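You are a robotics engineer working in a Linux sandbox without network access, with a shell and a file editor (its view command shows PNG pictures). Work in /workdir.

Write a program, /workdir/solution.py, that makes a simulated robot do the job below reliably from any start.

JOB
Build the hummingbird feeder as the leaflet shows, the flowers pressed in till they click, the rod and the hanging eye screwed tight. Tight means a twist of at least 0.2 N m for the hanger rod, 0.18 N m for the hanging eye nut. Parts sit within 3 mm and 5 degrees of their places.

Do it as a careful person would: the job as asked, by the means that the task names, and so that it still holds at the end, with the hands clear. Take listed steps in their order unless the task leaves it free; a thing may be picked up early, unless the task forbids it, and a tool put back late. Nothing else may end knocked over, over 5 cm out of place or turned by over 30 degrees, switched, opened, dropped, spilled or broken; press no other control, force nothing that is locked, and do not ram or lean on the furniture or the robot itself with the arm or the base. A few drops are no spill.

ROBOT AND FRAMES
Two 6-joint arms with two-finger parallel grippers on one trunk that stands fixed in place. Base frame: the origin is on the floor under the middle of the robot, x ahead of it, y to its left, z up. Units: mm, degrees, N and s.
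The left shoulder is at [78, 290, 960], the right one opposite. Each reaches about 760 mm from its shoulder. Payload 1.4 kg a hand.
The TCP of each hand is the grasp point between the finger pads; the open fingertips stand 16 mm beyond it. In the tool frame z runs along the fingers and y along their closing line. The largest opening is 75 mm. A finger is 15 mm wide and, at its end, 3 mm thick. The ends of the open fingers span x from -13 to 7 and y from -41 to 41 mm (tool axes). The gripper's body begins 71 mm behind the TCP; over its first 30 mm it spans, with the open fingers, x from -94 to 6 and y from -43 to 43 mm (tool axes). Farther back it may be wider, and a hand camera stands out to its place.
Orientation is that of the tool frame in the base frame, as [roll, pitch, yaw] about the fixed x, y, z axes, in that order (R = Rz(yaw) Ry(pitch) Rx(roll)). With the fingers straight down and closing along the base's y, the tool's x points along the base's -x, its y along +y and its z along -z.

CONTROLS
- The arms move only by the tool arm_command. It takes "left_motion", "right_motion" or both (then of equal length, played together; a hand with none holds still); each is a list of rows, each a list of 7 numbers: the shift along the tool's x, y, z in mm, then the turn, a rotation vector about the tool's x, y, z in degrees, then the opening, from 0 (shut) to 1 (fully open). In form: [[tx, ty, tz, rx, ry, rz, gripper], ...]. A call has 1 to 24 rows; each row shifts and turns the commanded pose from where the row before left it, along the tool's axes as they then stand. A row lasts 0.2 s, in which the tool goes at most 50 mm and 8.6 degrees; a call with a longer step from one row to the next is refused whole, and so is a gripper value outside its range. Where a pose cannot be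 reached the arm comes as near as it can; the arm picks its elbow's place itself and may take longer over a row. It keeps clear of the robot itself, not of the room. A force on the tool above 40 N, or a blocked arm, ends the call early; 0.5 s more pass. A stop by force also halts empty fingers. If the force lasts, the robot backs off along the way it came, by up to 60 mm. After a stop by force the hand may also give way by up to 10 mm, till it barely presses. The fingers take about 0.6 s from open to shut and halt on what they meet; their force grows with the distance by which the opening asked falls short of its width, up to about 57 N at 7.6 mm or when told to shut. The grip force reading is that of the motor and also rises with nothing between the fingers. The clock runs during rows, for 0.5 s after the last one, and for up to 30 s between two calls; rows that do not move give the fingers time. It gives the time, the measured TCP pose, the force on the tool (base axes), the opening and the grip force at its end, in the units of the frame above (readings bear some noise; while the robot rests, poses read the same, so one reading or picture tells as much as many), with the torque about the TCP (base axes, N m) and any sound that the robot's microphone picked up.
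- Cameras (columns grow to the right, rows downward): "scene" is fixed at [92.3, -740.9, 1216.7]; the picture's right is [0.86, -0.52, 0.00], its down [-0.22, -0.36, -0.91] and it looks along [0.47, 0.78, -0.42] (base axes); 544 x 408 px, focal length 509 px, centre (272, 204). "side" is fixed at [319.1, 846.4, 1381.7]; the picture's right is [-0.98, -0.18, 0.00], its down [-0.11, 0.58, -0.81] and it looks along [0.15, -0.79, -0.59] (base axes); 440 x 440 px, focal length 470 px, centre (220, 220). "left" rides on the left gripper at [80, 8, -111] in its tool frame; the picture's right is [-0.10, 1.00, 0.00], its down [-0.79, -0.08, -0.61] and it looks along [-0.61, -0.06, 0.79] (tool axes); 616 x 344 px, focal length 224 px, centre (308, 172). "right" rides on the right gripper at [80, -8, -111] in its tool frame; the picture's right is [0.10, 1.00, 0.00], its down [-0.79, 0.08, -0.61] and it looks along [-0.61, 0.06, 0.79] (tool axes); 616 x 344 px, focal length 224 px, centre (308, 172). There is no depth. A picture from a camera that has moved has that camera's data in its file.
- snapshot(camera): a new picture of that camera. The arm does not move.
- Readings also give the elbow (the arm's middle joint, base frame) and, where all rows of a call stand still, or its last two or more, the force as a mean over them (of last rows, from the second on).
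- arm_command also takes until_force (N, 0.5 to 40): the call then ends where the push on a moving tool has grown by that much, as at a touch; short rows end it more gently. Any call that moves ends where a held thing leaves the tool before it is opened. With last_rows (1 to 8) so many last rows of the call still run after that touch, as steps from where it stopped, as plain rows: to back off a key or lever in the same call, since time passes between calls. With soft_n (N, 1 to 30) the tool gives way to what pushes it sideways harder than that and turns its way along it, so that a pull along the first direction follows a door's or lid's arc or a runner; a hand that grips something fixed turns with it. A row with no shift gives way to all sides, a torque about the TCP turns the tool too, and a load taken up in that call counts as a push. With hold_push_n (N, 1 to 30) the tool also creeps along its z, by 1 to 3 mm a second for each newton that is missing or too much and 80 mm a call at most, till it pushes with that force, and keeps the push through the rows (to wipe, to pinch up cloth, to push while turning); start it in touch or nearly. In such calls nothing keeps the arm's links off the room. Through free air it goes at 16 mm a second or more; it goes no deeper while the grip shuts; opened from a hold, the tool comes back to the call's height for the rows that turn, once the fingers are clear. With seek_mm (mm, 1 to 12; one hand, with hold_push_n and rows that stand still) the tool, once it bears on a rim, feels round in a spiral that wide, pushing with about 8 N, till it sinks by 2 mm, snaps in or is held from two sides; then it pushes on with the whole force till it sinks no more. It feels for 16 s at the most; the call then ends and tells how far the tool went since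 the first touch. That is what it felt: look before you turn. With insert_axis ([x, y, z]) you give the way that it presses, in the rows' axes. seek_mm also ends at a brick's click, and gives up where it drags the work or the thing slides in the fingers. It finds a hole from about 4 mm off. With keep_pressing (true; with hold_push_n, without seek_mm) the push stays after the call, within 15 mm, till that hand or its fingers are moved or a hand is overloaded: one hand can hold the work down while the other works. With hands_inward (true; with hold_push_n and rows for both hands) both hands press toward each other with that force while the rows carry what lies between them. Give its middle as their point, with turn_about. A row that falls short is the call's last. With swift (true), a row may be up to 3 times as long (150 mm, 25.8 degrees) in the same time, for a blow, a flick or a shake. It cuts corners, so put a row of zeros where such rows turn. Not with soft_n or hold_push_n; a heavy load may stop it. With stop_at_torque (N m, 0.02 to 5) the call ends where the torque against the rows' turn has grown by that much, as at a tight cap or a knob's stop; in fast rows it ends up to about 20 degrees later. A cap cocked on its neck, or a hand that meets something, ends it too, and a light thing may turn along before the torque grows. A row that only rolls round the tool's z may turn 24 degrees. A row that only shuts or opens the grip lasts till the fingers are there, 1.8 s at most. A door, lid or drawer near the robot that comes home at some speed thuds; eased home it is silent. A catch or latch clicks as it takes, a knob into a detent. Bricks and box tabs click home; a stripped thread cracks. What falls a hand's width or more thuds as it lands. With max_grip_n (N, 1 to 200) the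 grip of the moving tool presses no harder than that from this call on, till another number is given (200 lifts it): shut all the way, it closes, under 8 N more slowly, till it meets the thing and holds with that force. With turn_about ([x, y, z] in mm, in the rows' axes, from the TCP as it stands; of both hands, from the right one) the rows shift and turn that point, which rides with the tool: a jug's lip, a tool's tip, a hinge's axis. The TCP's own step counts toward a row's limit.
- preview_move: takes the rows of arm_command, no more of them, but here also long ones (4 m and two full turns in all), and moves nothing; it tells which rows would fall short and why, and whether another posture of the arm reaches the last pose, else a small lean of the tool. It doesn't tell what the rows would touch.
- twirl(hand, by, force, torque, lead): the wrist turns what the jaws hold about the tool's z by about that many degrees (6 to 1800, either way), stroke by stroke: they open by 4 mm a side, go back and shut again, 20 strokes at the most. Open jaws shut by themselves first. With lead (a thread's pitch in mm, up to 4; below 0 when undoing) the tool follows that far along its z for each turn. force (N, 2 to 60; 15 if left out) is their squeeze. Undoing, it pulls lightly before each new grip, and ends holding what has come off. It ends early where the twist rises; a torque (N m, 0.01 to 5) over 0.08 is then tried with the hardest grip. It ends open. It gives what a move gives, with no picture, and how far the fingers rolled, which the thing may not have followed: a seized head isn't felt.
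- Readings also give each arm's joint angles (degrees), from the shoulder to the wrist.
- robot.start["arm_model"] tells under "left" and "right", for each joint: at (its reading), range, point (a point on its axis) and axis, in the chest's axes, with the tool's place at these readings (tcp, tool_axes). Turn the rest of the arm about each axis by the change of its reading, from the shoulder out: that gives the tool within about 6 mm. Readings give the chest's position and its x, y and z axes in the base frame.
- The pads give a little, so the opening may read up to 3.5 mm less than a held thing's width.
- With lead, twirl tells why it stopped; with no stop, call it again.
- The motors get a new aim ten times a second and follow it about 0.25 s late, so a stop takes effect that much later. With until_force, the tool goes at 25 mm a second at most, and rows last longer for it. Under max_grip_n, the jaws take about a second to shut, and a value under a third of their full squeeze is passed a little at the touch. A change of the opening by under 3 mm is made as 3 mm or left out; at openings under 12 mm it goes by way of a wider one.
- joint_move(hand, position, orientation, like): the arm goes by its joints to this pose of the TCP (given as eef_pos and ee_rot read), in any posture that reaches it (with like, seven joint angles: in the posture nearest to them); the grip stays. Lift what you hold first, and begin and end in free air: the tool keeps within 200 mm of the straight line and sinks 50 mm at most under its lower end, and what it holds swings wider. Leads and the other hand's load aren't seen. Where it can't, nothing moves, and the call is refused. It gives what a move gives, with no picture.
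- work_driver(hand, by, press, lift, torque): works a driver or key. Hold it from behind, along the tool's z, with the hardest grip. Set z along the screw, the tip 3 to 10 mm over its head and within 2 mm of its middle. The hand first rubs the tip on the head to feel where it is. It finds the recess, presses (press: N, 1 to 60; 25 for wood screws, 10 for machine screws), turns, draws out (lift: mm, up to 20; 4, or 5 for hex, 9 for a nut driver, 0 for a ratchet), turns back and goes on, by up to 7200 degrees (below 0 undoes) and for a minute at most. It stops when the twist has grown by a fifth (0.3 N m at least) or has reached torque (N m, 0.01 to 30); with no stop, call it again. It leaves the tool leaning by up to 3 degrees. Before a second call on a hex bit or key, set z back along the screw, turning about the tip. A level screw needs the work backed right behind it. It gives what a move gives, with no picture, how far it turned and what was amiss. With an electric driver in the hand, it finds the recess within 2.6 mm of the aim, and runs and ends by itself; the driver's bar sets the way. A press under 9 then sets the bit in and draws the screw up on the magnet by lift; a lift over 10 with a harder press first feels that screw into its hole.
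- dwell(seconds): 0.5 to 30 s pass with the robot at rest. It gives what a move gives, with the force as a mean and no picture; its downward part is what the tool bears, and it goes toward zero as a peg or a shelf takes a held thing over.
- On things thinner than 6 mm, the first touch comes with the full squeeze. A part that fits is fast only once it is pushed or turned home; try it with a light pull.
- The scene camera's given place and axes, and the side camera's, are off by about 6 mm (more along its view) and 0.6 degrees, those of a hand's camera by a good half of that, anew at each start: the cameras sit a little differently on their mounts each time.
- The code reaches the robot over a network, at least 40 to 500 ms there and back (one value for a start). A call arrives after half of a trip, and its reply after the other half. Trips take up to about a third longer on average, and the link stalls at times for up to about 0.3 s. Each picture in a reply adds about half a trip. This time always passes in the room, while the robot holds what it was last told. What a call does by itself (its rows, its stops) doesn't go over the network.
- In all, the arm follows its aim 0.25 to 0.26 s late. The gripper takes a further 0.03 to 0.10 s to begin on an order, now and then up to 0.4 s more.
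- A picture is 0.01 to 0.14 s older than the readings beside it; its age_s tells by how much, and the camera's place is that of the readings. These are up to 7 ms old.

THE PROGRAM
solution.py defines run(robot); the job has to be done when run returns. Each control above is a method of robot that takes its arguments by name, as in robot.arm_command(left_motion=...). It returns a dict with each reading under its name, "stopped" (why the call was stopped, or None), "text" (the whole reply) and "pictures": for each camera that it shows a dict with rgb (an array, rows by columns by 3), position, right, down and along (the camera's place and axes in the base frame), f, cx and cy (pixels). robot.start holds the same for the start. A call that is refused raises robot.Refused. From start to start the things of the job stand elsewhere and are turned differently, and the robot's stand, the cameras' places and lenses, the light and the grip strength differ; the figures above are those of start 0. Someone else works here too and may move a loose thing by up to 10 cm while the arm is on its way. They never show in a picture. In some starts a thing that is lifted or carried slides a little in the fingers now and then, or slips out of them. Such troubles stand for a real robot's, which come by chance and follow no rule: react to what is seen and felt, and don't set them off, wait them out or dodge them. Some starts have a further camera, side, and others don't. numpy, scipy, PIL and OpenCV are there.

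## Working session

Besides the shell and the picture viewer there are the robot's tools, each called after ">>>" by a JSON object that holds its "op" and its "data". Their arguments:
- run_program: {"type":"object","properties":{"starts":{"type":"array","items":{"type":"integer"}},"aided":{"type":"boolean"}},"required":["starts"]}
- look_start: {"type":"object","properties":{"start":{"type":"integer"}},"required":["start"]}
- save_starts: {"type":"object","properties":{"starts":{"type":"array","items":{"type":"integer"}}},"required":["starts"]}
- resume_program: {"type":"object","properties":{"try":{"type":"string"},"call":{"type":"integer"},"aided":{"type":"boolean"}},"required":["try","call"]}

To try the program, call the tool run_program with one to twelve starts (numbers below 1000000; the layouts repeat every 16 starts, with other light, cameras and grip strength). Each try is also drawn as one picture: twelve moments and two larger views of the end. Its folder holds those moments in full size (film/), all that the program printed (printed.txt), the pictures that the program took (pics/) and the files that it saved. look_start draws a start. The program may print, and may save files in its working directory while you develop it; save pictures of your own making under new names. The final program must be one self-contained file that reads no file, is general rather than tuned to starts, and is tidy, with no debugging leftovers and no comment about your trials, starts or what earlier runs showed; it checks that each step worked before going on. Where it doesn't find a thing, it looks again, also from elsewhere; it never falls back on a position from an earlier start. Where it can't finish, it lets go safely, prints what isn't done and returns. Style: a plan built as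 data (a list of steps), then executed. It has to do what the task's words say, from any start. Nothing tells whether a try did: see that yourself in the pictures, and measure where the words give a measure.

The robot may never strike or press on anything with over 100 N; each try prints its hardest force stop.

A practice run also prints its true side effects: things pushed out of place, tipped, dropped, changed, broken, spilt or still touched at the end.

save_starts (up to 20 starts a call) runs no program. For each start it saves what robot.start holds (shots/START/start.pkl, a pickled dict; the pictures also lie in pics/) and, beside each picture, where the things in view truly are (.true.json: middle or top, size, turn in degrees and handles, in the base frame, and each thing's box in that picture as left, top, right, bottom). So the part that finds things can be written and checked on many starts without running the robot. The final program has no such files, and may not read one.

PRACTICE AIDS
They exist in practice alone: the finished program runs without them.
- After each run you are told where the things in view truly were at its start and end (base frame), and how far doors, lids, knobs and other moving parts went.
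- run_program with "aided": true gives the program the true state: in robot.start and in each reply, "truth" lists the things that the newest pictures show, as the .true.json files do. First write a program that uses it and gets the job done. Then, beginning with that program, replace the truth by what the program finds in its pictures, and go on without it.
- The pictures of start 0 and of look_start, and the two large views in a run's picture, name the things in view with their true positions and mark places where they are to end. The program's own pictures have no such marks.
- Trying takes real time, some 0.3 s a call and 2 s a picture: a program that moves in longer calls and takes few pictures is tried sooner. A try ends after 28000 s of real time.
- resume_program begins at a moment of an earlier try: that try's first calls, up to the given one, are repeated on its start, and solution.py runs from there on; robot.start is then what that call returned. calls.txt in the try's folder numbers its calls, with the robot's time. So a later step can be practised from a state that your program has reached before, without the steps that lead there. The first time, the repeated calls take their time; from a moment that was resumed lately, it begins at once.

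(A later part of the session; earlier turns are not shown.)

```bash
cd /workdir/dev; cat src/f_finding.py src/g_hand.py
```

```text
# ---------------------------------------------------------------- finding the parts

FLOWERS = ['flower 1', 'flower 2', 'flower 3', 'flower 4']
PARTS = ['basin', 'ring', 'cover', 'roof', 'cup', *FLOWERS, 'rod', 'nut']
TABLE = np.array([(230, -620), (790, 760)])

# How a part may rest: its tilt, the height of its origin, how far the tilt may be off, the height on its axis
# of the patch that shows, and by how much better a rare stance has to fit.
Stance = namedtuple('Stance', 'tilt lift give seen rare', defaults=[0.0])
STANCES = {'basin': [Stance(0, 0, 3, 34)], 'ring': [Stance(0, 0, 4, 8)], 'cover': [Stance(0, 0, 4, 14)],
           'roof': [Stance(0, 0, 4, 21)], 'cup': [Stance(0, 0, 10, 14)], 'flower': [Stance(0, 0, 3, 21), Stance(61, 3, 5, 21)],
           'rod': [Stance(0, 0, 2, 30), Stance(0, 0, 2, 8), Stance(92, 14.5, 3, 40), Stance(92, 14.5, 3, 8)],
           'nut': [Stance(90, 12, 8, 10), Stance(0, 0, 3, 12), Stance(112, 13, 6, 10, 0.08)]}

# The least and the largest area of a part's patch, how far off it can be made out, and how well it has to fit.
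Patch = namedtuple('Patch', 'low high farthest least', defaults=[0.6])
PATCHES = {'basin': Patch(2500, 22000, 650), 'ring': Patch(900, 6000, 650), 'cover': Patch(3500, 22000, 650),
           'roof': Patch(3500, 26000, 650), 'cup': Patch(600, 4500, 560), 'flower': Patch(250, 1500, 520),
           'rod': Patch(350, 3000, 560), 'nut': Patch(100, 1200, 520, 0.48)}


def height_rows(world, part):
    rows = part.jacobian()[2:3].copy()
    rows[0, world.table] -= 1
    return rows


def settle(world, part):
    """Uses that a loose part stands level on the board or on the table, once the pictures leave no doubt."""
    if part.level or part.parent:
        return
    pose, J = part.pose, part.jacobian()
    stance = min(STANCES[part.kind], key=lambda stance: abs(stance.tilt - angle(pose[:3, 2], UP)))
    if stance.tilt == 0:
        rows, misses = J[3:5] / 0.15, np.degrees(np.cross(pose[:3, 2], UP))[:2] / 0.15
        if world.surprise(rows, misses) > 12:
            return
        world.learn(rows, misses)
    rows = height_rows(world, part)
    above, doubt = part.place[2] - stance.lift - world.board, np.sqrt(rows @ world.spread @ rows.T).item()
    for level in (0, -BOARD):
        if abs(above - level) < 2.5 * doubt + 0.7 and (doubt < 1.6 or level == 0 and part.shape.radius > 50):
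            give = 0.25 if stance.tilt == 0 else 1.0
            world.learn(rows / give, np.array([level - above]) / give)
            part.level = True
            return


def patch_point(world, picture, pixel, height):
    eye = picture.camera.pose
    ray = eye[:3, :3] @ picture.ray(pixel)
    return eye[:3, 3] + ray * (world.board + height - eye[2, 3]) / min(ray[2], -1e-3)


def resting_pose(world, picture, pixel, stance, turn):
    R = rot(turn * UP) @ rot((stance.tilt, 0, 0))
    return frame(patch_point(world, picture, pixel, stance.lift + R[2, 2] * stance.seen) - R[:, 2] * stance.seen, R)


def try_stance(world, picture, part, pixel, stance, turn):
    """Fits the part to a patch, supposing that it rests in that stance. Returns how well that went."""
    turning = 12 if stance.tilt else 4 if part.shape.symmetry else 0
    part.put_at(resting_pose(world, picture, pixel, stance, turn), [40, 40, 40, stance.give, stance.give, turning])
    world.learn(height_rows(world, part) / 4, np.array([-0.5]))
    start, near = world.state.copy(), np.zeros(len(world.state))
    near[part.at[:2]] = (0.25 * part.shape.size + 1) ** 2
    world.search(picture, part, np.diag(near))
    if part.shape.radius > 50:
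        start = world.state.copy()
        world.refine(picture, part, start, world.spread, (9, 9, 5))
    if part.shape.symmetry and not stance.tilt:
        part.base = part.base @ spin(world.turn_to_fit(picture, part))
    fit = world.refine(picture, part, start, world.spread, (4, 4, 2, 2))
    shown = world.outline(picture, part, 4)[1]
    if fit is None or shown < 0.45:
        return 0.0
    world.state = start
    doubt = stance.rare + 0.012 * world.surprise(fit.rows, fit.misses)
    if stance.tilt:
        doubt += 0.12 * ramp(norm(part.place - picture.camera.place), 200, 400) + 0.4 * (1 - shown) * (part.kind == 'nut')
    world.learn(fit.rows, fit.misses)
    return fit.quality - doubt


def likely_turns(world, picture, part, pixel, stance):
    """The two most likely headings of a part that lies on its side."""
    turns, scores = np.arange(0, 360, 15.0), []
    shifts = np.stack(np.meshgrid(*[np.arange(-9, 9.1, 1.5)] * 2, 0), -1).reshape(-1, 3) @ picture.camera.pose[:3, :3]
    for turn in turns:
        C = inv(picture.camera.pose) @ resting_pose(world, picture, pixel, stance, turn)
        scores.append(picture.scores(C, whole_outline(part.shape.contours, inv(C)[:3, 3], 3 / picture.f), shifts, 1.3).max())
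    first = np.argmax(scores)
    return turns[first], turns[np.argmax(np.where(np.abs((turns - turns[first] + 180) % 360 - 180) > 40, scores, 0))]


def stances(world, picture, part, pixel):
    """A trial for each way in which the part may rest at that pixel."""
    for stance in STANCES[part.kind]:
        for turn in likely_turns(world, picture, part, pixel, stance) if stance.tilt else (0,):
            yield partial(try_stance, world, picture, part, pixel, stance, turn)


def explained(world, picture, pixel, colour):
    """Whether a patch belongs to a part that is already accounted for."""
    eye = picture.camera.pose
    ray = eye[:3, :3] @ picture.ray(pixel)
    for part in world.things():
        alike = colour in (part.shape.colour, 'brass') and (part.kind, colour) != ('ring', 'brass')
        if part.sure and alike or (part.kind, colour) == ('rod', 'yellow'):
            if norm(np.cross(put(part.pose, part.shape.cloud) - eye[:3, 3], ray)).min() < 7 or (
                    part.kind == 'ring' and norm(np.cross(part.place - eye[:3, 3], ray)) < 30):
                return True
    return False


def patches(world, picture, part):
    """The patches in the picture whose colour, size and place suit the part."""
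    low, high, farthest, _ = PATCHES[part.kind]
    for pixel, area in picture.blobs(part.shape.colour):
        point = patch_point(world, picture, pixel, 15)
        distance = norm(point - picture.camera.place)
        area = area * (distance / picture.f) ** 2 * picture.ray(pixel)[2] ** 3
        if (not low < area < high or distance > farthest or (point[:2] < TABLE[0]).any() or (point[:2] > TABLE[1]).any()
                or explained(world, picture, pixel, part.shape.colour)):
            continue
        if part.kind != 'nut' or (picture.detail(pixel, 14 * picture.f / distance) > 0.05
                                  and world.in_sight(picture.camera.place, point + 12 * around([0, 120, 240]), part).all()):
            yield pixel, point


def find(world, picture):
    """Looks all over the picture for the loose parts whose place is not sure. Poor fits are kept as leads."""
    def missing(kind):
        return [part for part in world.parts.values() if part.kind == kind and not part.sure and part.parent is None]

    for kinds in (['basin'], ['ring'], ['cover', 'roof'], ['cup'], ['rod'], ['flower'], ['nut']):
        options = []
        for part in [part for kind in kinds for part in missing(kind)[:1]]:
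            before = part.base, world.state, world.spread
            for pixel, point in patches(world, picture, part):
                score = world.best_of(part, stances(world, picture, part, pixel), 0, 0.78)
                part.base, world.state, world.spread = before
                options.append((score - (0.001 * norm((point - part.place)[:2]) if part.known else 0), part.kind, pixel, point))
        for score, kind, pixel, point in sorted(options, key=lambda option: -option[0]):
            if missing(kind) and not explained(world, picture, pixel, SHAPES[kind].colour):
                part = min(missing(kind), key=lambda part: norm(part.place - point) if part.known else 60)
                least = PATCHES[kind].least
                if score > least and world.best_of(part, stances(world, picture, part, pixel), least - 0.1, 0.78):
                    part.known, part.sure, part.level = True, True, False
                    settle(world, part)
                else:
                    world.leads.append((score, kind, point))


# ---------------------------------------------------------------- moving

FRICTION = np.array([(0.28, 0.15, 0.34, 0.72, 0.66, 0.7), (0, 0.52, 0.29, 0.05, 0, 0)])
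SAG = np.array([0.0, -0.085, -0.15, -0.25, 0.0, 0.0])
DELAY = np.array([0.0, 0.05, 0.06, 0.08, 0.1, 0.08])
STIFFNESS = np.radians([80, 80, 80, 10, 10, 10])
LIFT = np.array([0.0, -1.0, 0.0, 1.0, 0.0, 0.0])
TUCKED = np.array([0.0, 80.0])
OPEN = 75.0


class Trouble(Exception):
    """A step did not work."""


def pointing(azimuth, pitch):
    """Tool axes with the fingers leaning by pitch from straight down toward the azimuth."""
    return rot(np.multiply.outer(azimuth, UP)) @ rot(np.multiply.outer(pitch, (0, -1, 0))) @ np.diag([-1.0, 1.0, -1.0])


def eased(count):
    return (1 - np.cos(np.pi * np.arange(1, count + 1) / count))[:, None] / 2


class Hand(Arm):
    """Drives an arm. Each joint trails its command by its friction, so the command leads it by as much."""

    def __init__(self, robot, world, side):
        super().__init__(world, robot.start, side)
        self.robot, self.reading, self.rows, self.sounds = robot, robot.start, [], ''
        self.command, self.grip, self.held_width, self.taken_at = self.q.copy(), 1.0, 0.0, None
        self.trail = np.zeros(6)

    @property
    def friction(self):
        return self.drag(self.q)[0]

    @property
    def twist(self):
        """The torque with which the tool turns something clockwise, seen from above."""
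        return self.reading[self.side + '_ft_torque'][2]

    @property
    def slack(self):
        """The command at which the joints, as they stand, push on nothing."""
        return self.q + self.drag(self.q)[1]

    def drag(self, q):
        """By how many degrees friction and sag keep the joints from their command."""
        load = self.chain.loads(q)
        return FRICTION[0] + FRICTION[1] * np.abs(load) + self.trail, SAG * load

    def queue(self, commands):
        """Adds rows to the next call; a step too long for one row is split."""
        for command in commands:
            for count in range(1, 40):
                poses = self.chain.links(np.linspace(self.command, command, count + 1))[0]
                steps = inv(poses[:-1]) @ poses[1:]
                rows = np.c_[steps[:, :3, 3], turn_of(steps[:, :3, :3]), np.full(count, self.grip)]
                if norm(rows[:, :3]).max() < 120 and norm(rows[:, 3:6]).max() < 25:
                    break
            self.rows, self.command = self.rows + list(rows), np.array(command)

    def send(self, commands, **options):
        """Plays the rows. Returns whether they ran to their end."""
        self.queue(commands)
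        rows, self.rows = np.array(self.rows), []
        if (norm(rows[:, :3]) > 49).any() or (norm(rows[:, 3:6]) > 8.5).any():
            options['swift'] = True
        for first in range(0, len(rows), 24):
            self.reading = self.robot.arm_command(**{self.side + '_motion': rows[first:first + 24].tolist()}, **options)
            self.sounds += str(self.reading.get('heard') or '')
            for arm in self.world.arms:
                arm.read(self.reading)
            if self.reading['stopped']:
                self.command = self.q.copy()
                break
        if self.held and self.width < max(self.held_width - 6, 0.3 * self.held_width):
            part = self.lose()
            raise Trouble('the %s slipped out' % part.kind)
        return not self.reading['stopped']

    def lose(self):
        part, self.held = self.held, None
        part.hand_to(None)
        part.put_at(raised(part.pose, self.world.board - put(part.pose, part.shape.cloud)[:, 2].min()), [20, 20, 5, 10, 10, 0])
        part.sure = False
        return part

    def follow(self, path, rest=2, free=True, push=0.0):
        """Takes the joints along the path, a row for each of its points, pushing down with the tool if asked."""
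        start, at, lead, way, commands = self.q, self.q, self.command - self.slack, np.zeros(6), []
        lead = np.clip(lead, -self.friction, self.friction)
        speeds = np.gradient(np.vstack([start, path, path[-1]]), axis=0)[1:-1] / 0.2
        speeds[-1] = 0
        for q, speed, friction, sag in zip(path, speeds, *self.drag(path)):
            moves = np.abs(q - at) > 0.12
            way = np.where(moves, np.sign(q - at), way)
            lead = np.where(moves, way * friction, lead)
            at = np.where(moves | (np.sign(q - at) == way), q, at)
            commands.append(at + lead + sag + DELAY * speed + (self.lead_for(q, push) if push else 0))
        done = self.send(commands + commands[-1:] * rest)
        if done and free:
            self.catch_up(way * (np.abs(self.q - start) > 0.4) * (way == np.sign(self.q - start)))
        return done

    def catch_up(self, way):
        """The rows only shift the robot's command, which so drifts off. After a free move, the joints show where it lies."""
        lead = self.command - self.slack
        misses = lead - np.where(way, way * self.friction, np.clip(lead, -self.friction, self.friction))
        usual = np.clip(misses, -0.6, 0.6)
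        self.trail = np.clip(self.trail + 0.06 * way * usual, -0.25, 0.4)
        self.command = self.command - 0.25 * usual - np.where(np.abs(misses) > 1.6, 1, 0.5) * (misses - usual)

    def line(self, goal, speed=110, **options):
        """Moves the tool straight to a true pose."""
        step = gap(self.pose, goal)
        length = max(norm(step[:3]), 2.5 * norm(step[3:]))
        path, room = self.solve(moved(self.pose, eased(int(6 * length / speed + 0.4 * np.sqrt(length)) + 2) * step))
        if room.min() < -4 or np.abs(np.diff(np.vstack([self.q, path]), axis=0)).max() > 25:
            raise Trouble('the %s arm does not reach' % self.side)
        return self.follow(path, **options)

    def clearance(self, poses, points, width):
        """For each tool pose, the gripper's distance from the nearest of the points (80 at most), and its lowest height."""
        low = np.min([put(pose, block.corners)[..., 2].min(-1) for pose, block in self.blocks(poses, width)], 0)
        points = points[points[:, 2] > low.min() - 40]
        points = points[norm(points[:, None] - put(poses[::3], (-20, 0, -90))).min(1) < 260]
        near = np.full(len(poses), 80.0)
        for pose, block in self.blocks(poses, width) if len(points) else ():
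            near = np.minimum(near, block.distance(pose, points))
        return near, low

    def cloud(self, q=None):
        """Points on this arm and on what it holds, for the other arm to keep away from."""
        q = self.q if q is None else q
        joints, tool = self.chain.links(q)[1], self.pose_at(q)
        corners = [put(pose, (block.corners[:, None] + block.corners).reshape(-1, 3)[::3] / 2) for pose, block in self.blocks(tool)]
        forearm = line(joints[2], joints[3], 40)[0][:, None] + 45 * np.r_[np.eye(3), -np.eye(3)]
        load = [put(tool @ self.held.local, self.held.cloud)] if self.held else []
        return np.concatenate(corners + load + [forearm.reshape(-1, 3)])

    def obstacles(self, skip=(), arms=True):
        clouds = [put(part.pose, part.shape.cloud) for part in self.world.things()
                  if part not in skip and part.parent not in skip and not part.carried]
        return np.concatenate(clouds + [arm.cloud() for arm in self.world.arms if arms and arm is not self] + [np.zeros((1, 3))])

    def room_along(self, path, points):
        """The distance of the gripper and of what it holds from the points and the board, along a path."""
        poses = self.pose_at(path)
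        near, low = self.clearance(poses, points, self.width if self.held else max(self.width, self.grip * OPEN))
        if self.held:
            load = put(poses @ self.held.local, self.held.cloud[::4])
            middle, bottom, top = load.mean(1), load[..., 2].min(1), load[..., 2].max(1)
            radius = norm((load - middle[:, None])[..., :2]).max(1)
            aside = norm(points[None, :, :2] - middle[:, None, :2]) - radius[:, None]
            apart = np.maximum(bottom[:, None] - points[:, 2], points[:, 2] - top[:, None])
            near, low = np.minimum(near, np.maximum(aside, apart).min(1)), np.minimum(low, bottom)
        return np.minimum(near, low - self.world.board - BOARD)

    def route(self, q, start=None):
        """The way by the joints to q that rises least while it keeps clear, and how much room it has to spare."""
        start = self.q if start is None else start
        points, u, best = self.obstacles(), np.linspace(0, 1, 25)[:, None], (-np.inf, None)
        ends = self.room_along(np.array([start, q]), points)
        for height, wait in ((0, 0), (4, 0.03), (8, 0.07), (13, 0.11), (19, 0.13), (13, 0.25), (26, 0.13), (26, 0.27)):
            across = ramp(u, wait, 1 - wait)
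            hump = np.sin(np.pi / 2 * np.minimum(ramp(u, 0, 0.35), ramp(u, 1, 0.65)))
            path = start + (q - start) * (3 * across ** 2 - 2 * across ** 3 if height else u) + height * hump * LIFT
            path = np.clip(path, np.minimum(self.chain.limits[0] + 3, np.minimum(start, q)),
                           np.maximum(self.chain.limits[1] - 3, np.maximum(start, q)))
            tool = self.pose_at(path)[:, :3, 3]
            wanted = np.minimum(25, np.minimum(ends[0] - 2 + 0.25 * norm(tool - tool[0]), ends[1] - 2 + 0.25 * norm(tool - tool[-1])))
            best = max(best, ((self.room_along(path, points) - wanted).min(), path), key=lambda way: way[0])
            if best[0] > 0:
                break
        return best

    def detour(self, q):
        """The best way to q by a place higher up, or nearer to the trunk, than its two ends."""
        ways = []
        for end in (q, self.q):
            for via in (end + 14 * LIFT, end + 28 * LIFT, np.r_[end[0], TUCKED, end[3:]]):
                via = np.clip(via, self.chain.limits[0] + 3, self.chain.limits[1] - 3)
                if self.room_along(via[None], self.obstacles())[0] > 15:
                    legs = self.route(via), self.route(q, via)
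                    ways.append((min(spare for spare, _ in legs), np.vstack([path for _, path in legs])))
                    if ways[-1][0] > 0:
                        return ways[-1]
        return max(ways, key=lambda way: way[0], default=(-np.inf, None))

    def travel(self, path, speed):
        length = np.r_[0, np.cumsum(np.abs(np.diff(path, axis=0) * (1.2, 1.2, 1, 0.8, 0.7, 0.55)).max(1) + 1e-9)]
        stations = eased(int(6 * length[-1] / speed + 0.5 * np.sqrt(length[-1])) + 2)[:, 0] * length[-1]
        if not self.follow(np.array([np.interp(stations, length, joint) for joint in path.T]).T):
            raise Trouble('the %s arm was stopped on its way' % self.side)

    def reach(self, poses):
        """Joint angles for tool poses, wherever the arm now stands, and their room."""
        wrist = put(poses, (-44, 0, -166)) - self.chain.points[0]
        q = np.zeros(poses.shape[:-2] + (6,)) + (0, 35, 90, 35, 90, 0)
        q[..., 0] = -heading(wrist)
        q[..., 5] = np.clip((heading(poses[..., :3, 1]) - heading(wrist) + 90) % 360 - 180, -125, 125)
        return self.solve(poses, q)

    def outside(self, pose, least=45):
        """A pose clear of all things, which the arm reaches, and from which the open fingers slide straight to this one."""
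        slant, far, lean = np.reshape(np.meshgrid([0, 25, -25, 50, -50, 75, -75, 100, -100], [least, 70, 100], [0, 12, 24]), (3, -1))
        outward = unit(np.cross(pose[:3, 3] - self.chain.points[0], UP))
        steps = np.c_[far[:, None] * around(slant)[:, [1, 0]] @ (pose[:3, [0, 2]] * (1, -1)).T, np.outer(lean, outward)]
        effort, points, best = 0.05 * far + 0.1 * lean + 0.03 * np.abs(slant), self.obstacles(), (-np.inf, pose)
        reached = self.reach(moved(pose, steps))[1] > 2
        for i in np.argsort(effort):
            if reached[i] and 14 - effort[i] > best[0]:
                poses = moved(pose, np.outer(np.linspace(0, 1, 9), steps[i]))
                near, low = self.clearance(poses, points, self.grip * OPEN)
                if near.min() > min(near[0], 4) - 1.5 and low.min() > min(low[0] - 1, self.world.board + 25) and self.reach(poses[1:])[1].min() > -2:
                    shut = min(self.clearance(poses[-1:], points, width)[0][0] for width in (0, 25, 50))
                    best = max(best, (min(shut, 14) - effort[i], poses[-1]), key=lambda way: way[0])
        return best[1]

    def withdraw(self):
        if self.clearance(self.pose[None], self.obstacles(arms=False), 0)[0][0] < 14 or self.pose[2, 3] < self.world.board + 50:
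            self.line(self.outside(self.pose))

    def set_fingers(self, width, force=None):
        self.grip = float(np.clip(width / OPEN, 0, 1))
        return self.send([self.command], **({'max_grip_n': force} if force else {}))

    def sway(self, point):
        """How a point of the tool moves for each degree of each joint."""
        return (lever(point - self.pose[:3, 3]) @ self.kinematics()[1])[:3]

    def miss(self, point, target):
        """How far the target lies beside the arc on which the shoulder alone moves a point of the tool."""
        along = unit(self.sway(point)[:, 1])
        return target - point - along * (along @ (target - point))

    def trim(self, point, target):
        """Brings the point onto that arc with the wrist, whose roll makes the finest steps. The shoulder keeps the height."""
        whole, step = self.sway(point), np.zeros(6)
        sway = np.array([self.miss(point, point + column) for column in whole.T]).T
        for joints in ([3, 5], [3, 4]):
            step[:] = 0
            step[joints] = np.clip(np.linalg.lstsq(sway[:, joints], self.miss(point, target), rcond=None)[0], -3, 3)
            if abs(step[5]) < 2.2:
                break
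        step[1] = -(whole @ step)[2] / whole[2, 1]
        way = np.sign(step) * (np.abs(step) * norm(whole.T) > (0, 2.0, 0, 0.35, 0.35, 0.15))
        ready = np.where(way != 0, self.slack + way * np.maximum(self.friction, way * (self.command - self.slack)), self.command)
        before = self.q
        self.send([ready + share * np.abs(way) * step for share in (0, 0.6, 1, 1, 1)])
        self.trace('trim', np.round(step * np.abs(way), 2).tolist(), np.round(self.q - before, 2).tolist(), quiet=True)

    def dip(self, point, depth):
        """Lowers a point of the tool by the shoulder alone."""
        step = np.eye(6)[1] * -depth / self.sway(point)[2, 1]
        return self.follow(self.q + np.outer((0.13 / abs(step[1]), 0.45, 0.85, 1), step), free=False)

    def rub(self, point):
        """Rubs a point that bears lightly on something to and fro, in lanes side by side, so that it drops into a hole."""
        sway = self.sway(point)
        reach = self.friction[3] + norm(sway[:, 3]) * 0.06 / STIFFNESS[3] / 1.2 + 2.0 / norm(sway[:2, 3])
        lanes = np.repeat([0, 0.7, -0.7, 1.4, -1.4], 4) / norm(sway[:2, 5])
        commands = np.tile(self.command, (22, 1))
        commands[:, 1] -= np.linspace(0, 3, 22) / sway[2, 1]
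        commands[:, 3] = self.slack[3] + np.r_[-0.5, -1, -np.cos(np.arange(1, 19) * np.pi / 4), 0, 0] * reach * np.sign(sway[2, 3])
        commands[2:, 5] = self.slack[5] + lanes + np.sign(lanes) * self.friction[5]
        commands[-2:, 5] = self.slack[5]
        self.send(commands)

    def lead_for(self, q, force, point=None):
        """How far the command has to lead the joints to push straight down (N) at a point, by default the TCP."""
        J = self.chain.jacobian(q)[1]
        return -force * (J if point is None else lever(point - self.pose[:3, 3]) @ J)[2] / np.radians(1000) / STIFFNESS

    def most_push(self):
        """The hardest push before the command leads the tool so far that the arm counts as blocked."""
        lag = self.kinematics()[1] @ self.lead_for(self.q, 1.0)
        return min(105 / norm(lag[:3]), 18 / norm(lag[3:]))

    def press(self, point, force):
        """Pushes a point of the tool straight down for a moment."""
        pushes = self.slack + np.outer((0.3, 0.6, 0.85, 1, 1, 1, 0.6, 0.3), self.lead_for(self.q, force, point))
        self.send([*pushes, self.command, self.command])

    def picture(self):
        return Picture(self.camera, self.robot.snapshot(camera=self.side)['pictures'][self.side])
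```

```bash
cd /workdir/dev; cat src/h_grasps.py src/i_looking.py
```

```text
# ---------------------------------------------------------------- choosing grasps

# Where on its axis a part is held and how wide it is there, how low the fingertips may go, how far the TCP
# stays back, how hard the fingers press, and every how many degrees the part offers them a grip.
Hold = namedtuple('Hold', 'height width floor depth force every', defaults=[15])
HOLDS = {'cover': Hold(21, 25.6, 11.5, 4, 35), 'ring': Hold(10, 37.2, 2.5, 4, 30), 'flower': Hold(22, 30.5, 13.5, 5, 42, 60),
         'rod': Hold(106, 5.6, 84, 0, 40), 'roof': Hold(35, 26.8, 26.5, 4, 35), 'cup': Hold(16, 51.5, 3, 3, 20),
         'nut': Hold(8, 26, 2, 8, 40), 'basin': Hold(64, 6.6, 58.3, 4, 57)}
AZIMUTHS = np.arange(24) * 15.0
BACK = frame((0, 0, -50))

# A part is set down at pose, turned by one of turns; it comes from rise above, and is then screwed on by twist.
# A firm goal needs the grip that the part offers. The fingers should not lean by more than lean; to spare them
# that, the part may be left tilted by as much as it rights itself.
Goal = namedtuple('Goal', 'pose turns rise twist firm lean rights', defaults=[0, False, 90, 0])
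Grasp = namedtuple('Grasp', 'cost hand tool turn opening')


def upright(pose):
    return angle(pose[:3, 2], UP) < 30


def tip_height(poses, opening=0.0):
    return put(poses, [(x, y, TIP) for x in (6.4, -5.5) for y in (opening / 2, -opening / 2)])[..., 2].min(-1)


def grips(hold, pitches, first=0.0):
    """Tool poses in the part's frame, by azimuth and pitch, each as deep as the fingertips may go."""
    poses = frame(hold.height * UP, pointing(first + AZIMUTHS[:, None], pitches[None, :])) @ frame((1.5, 0, 0))
    depth = np.clip((hold.floor - tip_height(poses)) / np.maximum(-poses[..., 2, 2], 0.3), hold.depth, 12.5)
    return poses @ frame(-depth[..., None] * UP)


def strain(hand, poses, *further):
    """A cost for each tool pose, infinite unless the arm reaches it and the further poses that belong to it."""
    cost, down = np.full(poses.shape[:-2], np.inf), poses[..., 2, 2] < 0.1
    if down.any():
        q, room = hand.reach(poses[down])
        for pose in further:
            good = room > 3
            if good.any():
                room[good] = np.minimum(room[good], hand.reach(pose[down][good])[1])
        lean = angle(poses[down][:, :3, 2], -UP)
        cost[down] = np.where(room > 3, 3.5 * ramp(room, 18, 3) ** 2 + (lean / 35) ** 2 + (q[:, 5] / 110) ** 2 + ((q[:, 4] - 90) / 50) ** 2, np.inf)
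    return cost


def placing_strain(hand, goal, tools):
    poses = goal.pose @ tools
    return strain(hand, poses, raised(poses, goal.rise), *([goal.pose @ spin(-goal.twist) @ tools] if goal.twist else []))


def crowding(hand, pose, points, width, floor, own=()):
    """A cost for how near the gripper comes to things, at the pose and on its way there."""
    near, low = hand.clearance(pose @ frame(np.outer((0, -15, -35), UP)), points, width)
    palm = min(put(pose, block.corners)[:, 2].min() for block in PALM + FINGER[2:]) - hand.world.board
    if len(own) and hand.clearance(pose[None], own, width)[0][0] < 1 or near.min() < 2.5 or low[0] < floor + 1.5 or palm < 8:
        return np.inf
    return 3 * ramp(near.min(), 10, 2.5) ** 2 + 2 * ramp(palm, 25, 8) ** 2


def spared(pitch, goal):
    """By how much a part that rights itself is left tilted, so that the gripper stays clear of the table."""
    return np.clip(pitch - np.clip(pitch, -30, 40), -goal.rights, goal.rights)


def best_grasp(hand, part, pose, goal, others):
    """The best way for a hand to take the part from the pose to the goal, clear of the points in others."""
    hold, floor = HOLDS[part.kind], put(pose, part.shape.cloud)[:, 2].min()
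    pitches = np.arange(-30, 61, 7.5) if upright(pose) else np.arange(-100, 101, 7.5)
    tools = grips(hold, pitches, 0 if upright(pose) else heading(pose[2, :3]))
    tools = tools @ frame(-np.clip(floor + 3 - tip_height(pose @ tools, hold.width + 16), 0, 10)[..., None] * UP)
    taking, take = pose @ tools, np.full(tools.shape[:2], np.inf)
    askew = AZIMUTHS[:, None] % (hold.every if upright(pose) else 180) > 0
    offered = ~(askew & goal.firm) & (np.abs(taking[..., 2, 1]) < (0.45 if upright(pose) else 0.3))
    take[offered] = strain(hand, taking[offered], raised(taking[offered], 35))
    take += 3 * askew
    if np.isinf(take.min()):
        return None
    place, steps = np.full(take.shape, np.inf), np.round(np.asarray(goal.turns) / 15).astype(int)
    useful = np.any([np.roll(np.isfinite(take), step, 0) for step in steps], 0)
    placed = grips(hold, pitches - spared(pitches, goal)) if goal.rights else tools
    place[useful] = placing_strain(hand, goal, placed[useful])
    place += ((pitches - 12) / 45) ** 2 * upright(goal.pose) + (np.maximum(pitches - goal.lean, 0) / 4) ** 2
    place += (spared(pitches, goal) / 20) ** 2
    costs = take[:, None] + place[(np.arange(24)[:, None] + steps) % 24]
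    own = put(pose, part.shape.cloud[norm(part.shape.cloud[:, :2]) > hold.width / 2 + 3])
    openings, fetching, leaving, best = ((min(OPEN, hold.width + 20), 0), (hold.width + 11, 2.2)), {}, {}, None
    for index in np.argsort(costs, axis=None)[:1500]:
        i, k, j = np.unravel_index(index, costs.shape)
        cost, n = costs[i, k, j], (i + steps[k]) % 24
        if not np.isfinite(cost) or best and cost > best.cost - 0.1:
            break
        if (i, j) not in fetching:
            fetching[i, j] = min((crowding(hand, taking[i, j], others, width, floor, own) + extra, width) for width, extra in openings)
        if np.isfinite(fetching[i, j][0]) and (n, j) not in leaving:
            leaving[n, j] = crowding(hand, goal.pose @ placed[n, j], others, hold.width + 8, hand.world.board - BOARD)
        cost += fetching[i, j][0] + leaving.get((n, j), 0)
        if np.isfinite(cost) and (best is None or cost < best.cost):
            best = Grasp(cost, hand, tools[i, j], goal.turns[k], fetching[i, j][1])
    return best


def righted(hand, goal):
    """The held part's pose in the tool once it has righted itself."""
    local = hand.held.local
    return moved(local, np.eye(6)[4] * -spared(heading(-local[[2, 0], 2]), goal))


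def best_turn(hand, goal):
    """The turn at which the hand best sets down what it holds, as that now sits between its fingers."""
    tools, others = spin(np.array(goal.turns)) @ inv(righted(hand, goal)), hand.obstacles(arms=False)
    costs = [cost + min(5, crowding(hand, goal.pose @ tool, others, hand.width + 8, hand.world.board - BOARD)) if cost < np.inf else cost
             for cost, tool in zip(placing_strain(hand, goal, tools), tools)]
    return goal.turns[np.argmin(costs)] if min(costs) < np.inf else None


# ---------------------------------------------------------------- looking

# Hand, place of the TCP, azimuth and pitch from which its camera sees a stretch of the table.
LOOKOUTS = [('left', 330, 370, 1000, 5, 0), ('left', 470, 300, 975, 0, 12), ('right', 330, -270, 1000, 0, 0),
            ('right', 470, -200, 975, 8, 12), ('left', 450, 140, 970, -15, 12), ('right', 420, -60, 970, 20, 12),
            ('left', 320, 150, 995, -15, -3), ('right', 460, -380, 970, -8, 12), ('left', 440, 460, 970, 15, 12),
            ('right', 300, -80, 995, 20, -3)]
ASIDE = {'left': (250, 420, 990), 'right': (250, -380, 990)}

# How far a held part may have slid down between the fingers, and by how much it may have swung.
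SLIPS = [(0, 0), (0, 11), (0, -11), (7, 0), (15, 0), (23, 0), (-6, 0), (0, 24), (0, -24), (8, 14), (8, -14)]


class Looker:
    """Moves the hands about and keeps track of the parts."""

    def __init__(self, robot):
        self.robot, self.world = robot, World()
        self.left, self.right = self.hands = [Hand(robot, self.world, side) for side in ('left', 'right')]
        self.parts = self.world.parts
        for name in PARTS:
            self.parts[name] = Body(self.world, None, np.eye(4), np.zeros(6), name.split()[0])
        self.basin = self.parts['basin']

    def other(self, hand):
        return self.right if hand is self.left else self.left

    def built(self):
        """What shows where the build stands, the best marks first. The basin counts until the cover hides it."""
        return [part for part in map(self.parts.get, ('ring', 'roof', 'cover', 'rod', 'cup')) if part.fitted] or [self.basin]

    def study(self, picture, parts):
        """Measures those of the parts that the picture shows; returns the ones that it confirms."""
        seen = []
        for part in dict.fromkeys(mark for part in parts for mark in (self.built() if part is self.basin else [part])):
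            quality = part.known and self.world.track(picture, part, 3.0 if part.parent is None else 1.5)
            if part.parent is picture.camera.parent and quality < 0.45 and self.world.outline(picture, part, 8)[1] > 0.25:
                quality = self.regain(picture, part, quality) or quality
            if quality:
                settle(self.world, part.parent if part.fitted else part)
                seen.append(part)
            self.trace('study', picture.camera.parent.side, part.kind, round(float(quality), 2), quiet=True)
        return seen

    def regain(self, picture, part, quality):
        """Looks for a held part along the ways in which it may slide and swing between the fingers."""
        local, down = part.local, unit(-part.parent.pose[2, :3] * (1, 0, 1))

        def trial(slide, swing):
            part.put_at(frame(slide * down, rot((0, swing, 0))) @ local, [2.5, 0.5, 3, 1.5, 5, 1.5])
            return self.world.track(picture, part, 0)
        found = self.world.best_of(part, (partial(trial, *slip) for slip in SLIPS), 0.6, 0.75)
        self.trace('regain', part.kind, round(float(quality), 2), round(found, 2), gap(local, part.local))
        return found

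    def refind(self, picture):
        """Looks for the whole build farther afield, in case it has been moved or has turned."""
        mark, local = self.built()[0], self.basin.local
        keyed = [part for part in self.built() if part.shape.symmetry]

        def trial(shift):
            self.basin.put_at(frame(shift) @ local, [25, 25, 1, 0.3, 0.3, 0])
            for least in (0.2, 0.5):
                quality = self.world.track(picture, mark, 4, least)
                self.basin.loosen([4, 4, 0, 0, 0, 0])
                if quality and keyed:
                    self.basin.put_at(self.basin.local @ spin(self.world.turn_to_fit(picture, keyed[0])), [4, 4, 1, 0.3, 0.3, 3])
            return quality
        found = self.world.best_of(self.basin, (partial(trial, shift) for shift in [np.zeros(3), *60 * around(np.arange(6) * 60)]), 0.55, 0.7)
        self.trace('refind', round(found, 2), gap(local, self.basin.local))
        return found

    def landmarks(self, picture):
        """The parts on the table that the picture shows, the largest first."""
        eye = picture.camera.pose
        near = [part for part in self.world.things() if not part.carried and (part in self.built() or not part.fitted and part is not self.basin)
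                and picture.within(put(inv(eye), part.place)) and norm(part.place - eye[:3, 3]) < PATCHES[part.kind].farthest - 40]
        return sorted(near, key=lambda part: norm(part.place - eye[:3, 3]) / part.shape.size)

    def confirm(self, picture, part):
        """Measures a loose part; where it fits poorly, tries the other ways in which it may rest there."""
        quality = self.world.track(picture, part, 3.0)
        if quality < 0.72 and part.shape.radius < 30 and self.world.outline(picture, part, 8)[1] > 0.45:
            pixel = picture.pixel(put(inv(picture.camera.pose) @ part.pose, STANCES[part.kind][0].seen * UP))
            if self.world.best_of(part, stances(self.world, picture, part, pixel), max(quality, PATCHES[part.kind].least - 0.05), 0.78):
                quality, part.level = 1.0, False
        self.trace('confirm', part.kind, round(float(quality), 2), part.place, angle(part.pose[:3, 2], UP))
        return quality > 0.45

    def overview(self, hand, wanted=None):
        """Checks all that the hand's camera shows against what is believed, and looks for what is missing."""
        picture = hand.picture()
        if hand.width > 40 and not hand.held:
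            self.world.track(picture, hand)
        for part in self.landmarks(picture):
            loose = part.parent is None
            if self.confirm(picture, part) if part is wanted and loose else self.study(picture, [part]):
                part.sure = True
                settle(self.world, part)
            elif loose and (part is wanted or self.world.outline(picture, part, 8)[1] > 0.7):
                part.sure = False
        flowers = sorted((part for part in self.world.things() if part.kind == 'flower'),
                         key=lambda part: (part.parent is None, part is not wanted, not part.sure))
        for i, flower in enumerate(flowers):
            if flower.parent is None and any(twin.known and norm(twin.place - flower.place) < 20 for twin in flowers[:i]):
                flower.known = flower.sure = False
        find(self.world, picture)

    def look(self, hand, *parts):
        return self.study(hand.picture(), parts)

    def measure(self, hand, *parts):
        """Both cameras look at the build and at the parts. Returns those that either of them confirms."""
        marks, pictures = [part for part in self.built() if part not in parts], [eye.picture() for eye in (hand, self.other(hand))]
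        seen = [part for picture in pictures for part in self.study(picture, marks)]
        if not seen and any(self.refind(picture) for picture in pictures[::-1]):
            seen = [part for picture in pictures for part in self.study(picture, marks)]
        if not seen:
            self.basin.sure = False
            raise Trouble('the basin is not where it was')
        return seen + [part for picture in pictures for part in self.study(picture, parts)]

    def stand_aside(self, hand):
        self.move(hand, frame(ASIDE[hand.side], pointing(0, 0)), yielding=True)

    def make_room(self, hand, *poses):
        """Sends the other hand aside if it is in the way of this one at any of the tool poses."""
        other = self.other(hand)
        points = np.concatenate([hand.cloud(hand.reach(pose)[0]) for pose in poses])
        if other.clearance(other.pose[None], points, other.width)[0][0] < 45:
            self.stand_aside(other)

    def move(self, hand, pose, yielding=False):
        """Takes the tool to a pose by a free way. Unless it yields to the other hand, that one makes room."""
        q, room = hand.reach(pose)
        if room < -2:
            raise Trouble('the %s arm does not reach' % hand.side)
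        if not yielding:
            self.make_room(hand, pose)
        spare, path = hand.route(q)
        if spare < -5 and not yielding and norm(self.other(hand).pose[:3, 3] - ASIDE[self.other(hand).side]) > 50:
            self.stand_aside(self.other(hand))
            spare, path = hand.route(q)
        if spare < -5:
            spare, path = max((spare, path), hand.detour(q), key=lambda way: way[0])
        self.trace('move', hand.side, pose[:3, 3], angle(pose[:3, 2], -UP), 'spare', spare, quiet=spare > 0)
        if spare < -12:
            raise Trouble('there is no free way for the %s arm' % hand.side)
        hand.travel(path, 60 if hand.held else 80)

    def lookout(self, side, x, y, z, azimuth, pitch):
        """Looks out from there, or from higher up if the build is in the way."""
        hand = getattr(self, side)
        poses = frame([(x - 0.6 * up, y, z + up) for up in (0, 40, 80, 120)], pointing(azimuth, pitch))
        poses = poses[(hand.clearance(poses, hand.obstacles(arms=False), OPEN)[0] > 30) & (hand.reach(poses)[1] > 0)]
        if len(poses) and not hand.held:
            hand.grip = 1.0
            self.move(hand, poses[0])
            self.overview(hand)

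    def survey(self):
        for count, lookout in enumerate(LOOKOUTS):
            if count >= 4 and all(part.sure for part in self.parts.values() if part.shape.radius > 20):
                break
            self.lookout(*lookout)

    def view_pose(self, hand, point, distances, pitches, points, target=None, slope=-0.42):
        """A pose from which this hand's camera sees the point, with the gripper clear of the points."""
        azimuth, mount = heading(point - hand.chain.points[0]), hand.camera.local
        for distance in distances:
            for pitch in pitches:
                for turn in (0, 15, -15, 35, -35):
                    R = pointing(azimuth + turn, pitch)
                    eye = point - distance * R @ mount[:3, :3] @ unit(np.array([0, slope, 1]))
                    pose = frame(eye - R @ mount[:3, 3], R)
                    if hand.reach(pose)[1] > 4 and (target is None or self.world.past_parts(eye, point[None], target).all()):
                        near, low = hand.clearance(pose[None], points, OPEN)
                        if near[0] > 50 and low[0] > self.world.board + 40:
                            return pose

    def viewers(self, point, target=None, distances=(230, 270, 320, 380)):
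        """Takes one free hand after the other to where its camera sees the point from close by."""
        for hand in sorted(self.hands, key=lambda hand: norm(point - hand.chain.points[0])):
            pose = self.view_pose(hand, point, distances, (10, 22, 35, 0), hand.obstacles(arms=False), target)
            if pose is not None and not hand.held:
                hand.grip = 1.0
                self.move(hand, pose)
                yield hand

    def inspect(self, point, part):
        """Looks for the part at a point, from close by."""
        part.sure = False
        for hand in self.viewers(point + 10 * UP, part):
            self.overview(hand, part)
            break
        return part.sure

    def locate_build(self):
        """Finds the basin with what is mounted on it."""
        if self.basin in self.built():
            return self.locate(self.basin)
        for hand in self.viewers(self.basin.place + 50 * UP, distances=(270, 320, 380)):
            picture = hand.picture()
            if self.built()[0] in self.study(picture, self.built()) or self.refind(picture):
                self.basin.sure = True
                return
        raise Trouble('the feeder is nowhere to be seen')

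    def locate(self, part):
        """Finds a loose part: where it was last seen, else at whatever looked like it, else from the lookouts."""
        if part.known and self.inspect(part.place, part):
            return
        part.hand_to(None)
        checked = []
        for lookout in [None] + LOOKOUTS:
            if lookout:
                self.lookout(*lookout)
            leads = sorted((lead for lead in self.world.leads if lead[1] == part.kind), key=lambda lead: -lead[0])
            self.world.leads = [lead for lead in self.world.leads if lead[1] != part.kind]
            fresh = [point for _, _, point in leads if all(norm(point - old) > 60 for old in checked)]
            for point in [part.place] if part.sure else fresh[:2]:
                if part.sure or all(norm(point - old) > 60 for old in checked):
                    checked.append(point)
                    if self.inspect(point, part) and (norm(part.place - point) < 60 or self.inspect(part.place, part)):
                        return
        raise Trouble('the %s is nowhere to be seen' % part.kind)

    def watch(self, hand, point, *poses):
        """Puts the other hand where its camera sees the build up to the point, clear of this hand's poses."""
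        other, foot = self.other(hand), self.basin.place + 45 * UP
        points = np.concatenate([other.obstacles()] + [hand.cloud(hand.reach(pose)[0]) for pose in poses])
        distances = np.array([220, 260, 310, 370]) + 0.25 * abs(point[2] - foot[2])
        pose = self.view_pose(other, (point + foot) / 2, distances, (45, 35, 25), points, slope=-0.33)
        if pose is None:
            self.make_room(hand, *poses)
        elif norm(gap(other.pose, pose)[:3]) > 25:
            other.grip = 1.0
            self.move(other, pose)
```

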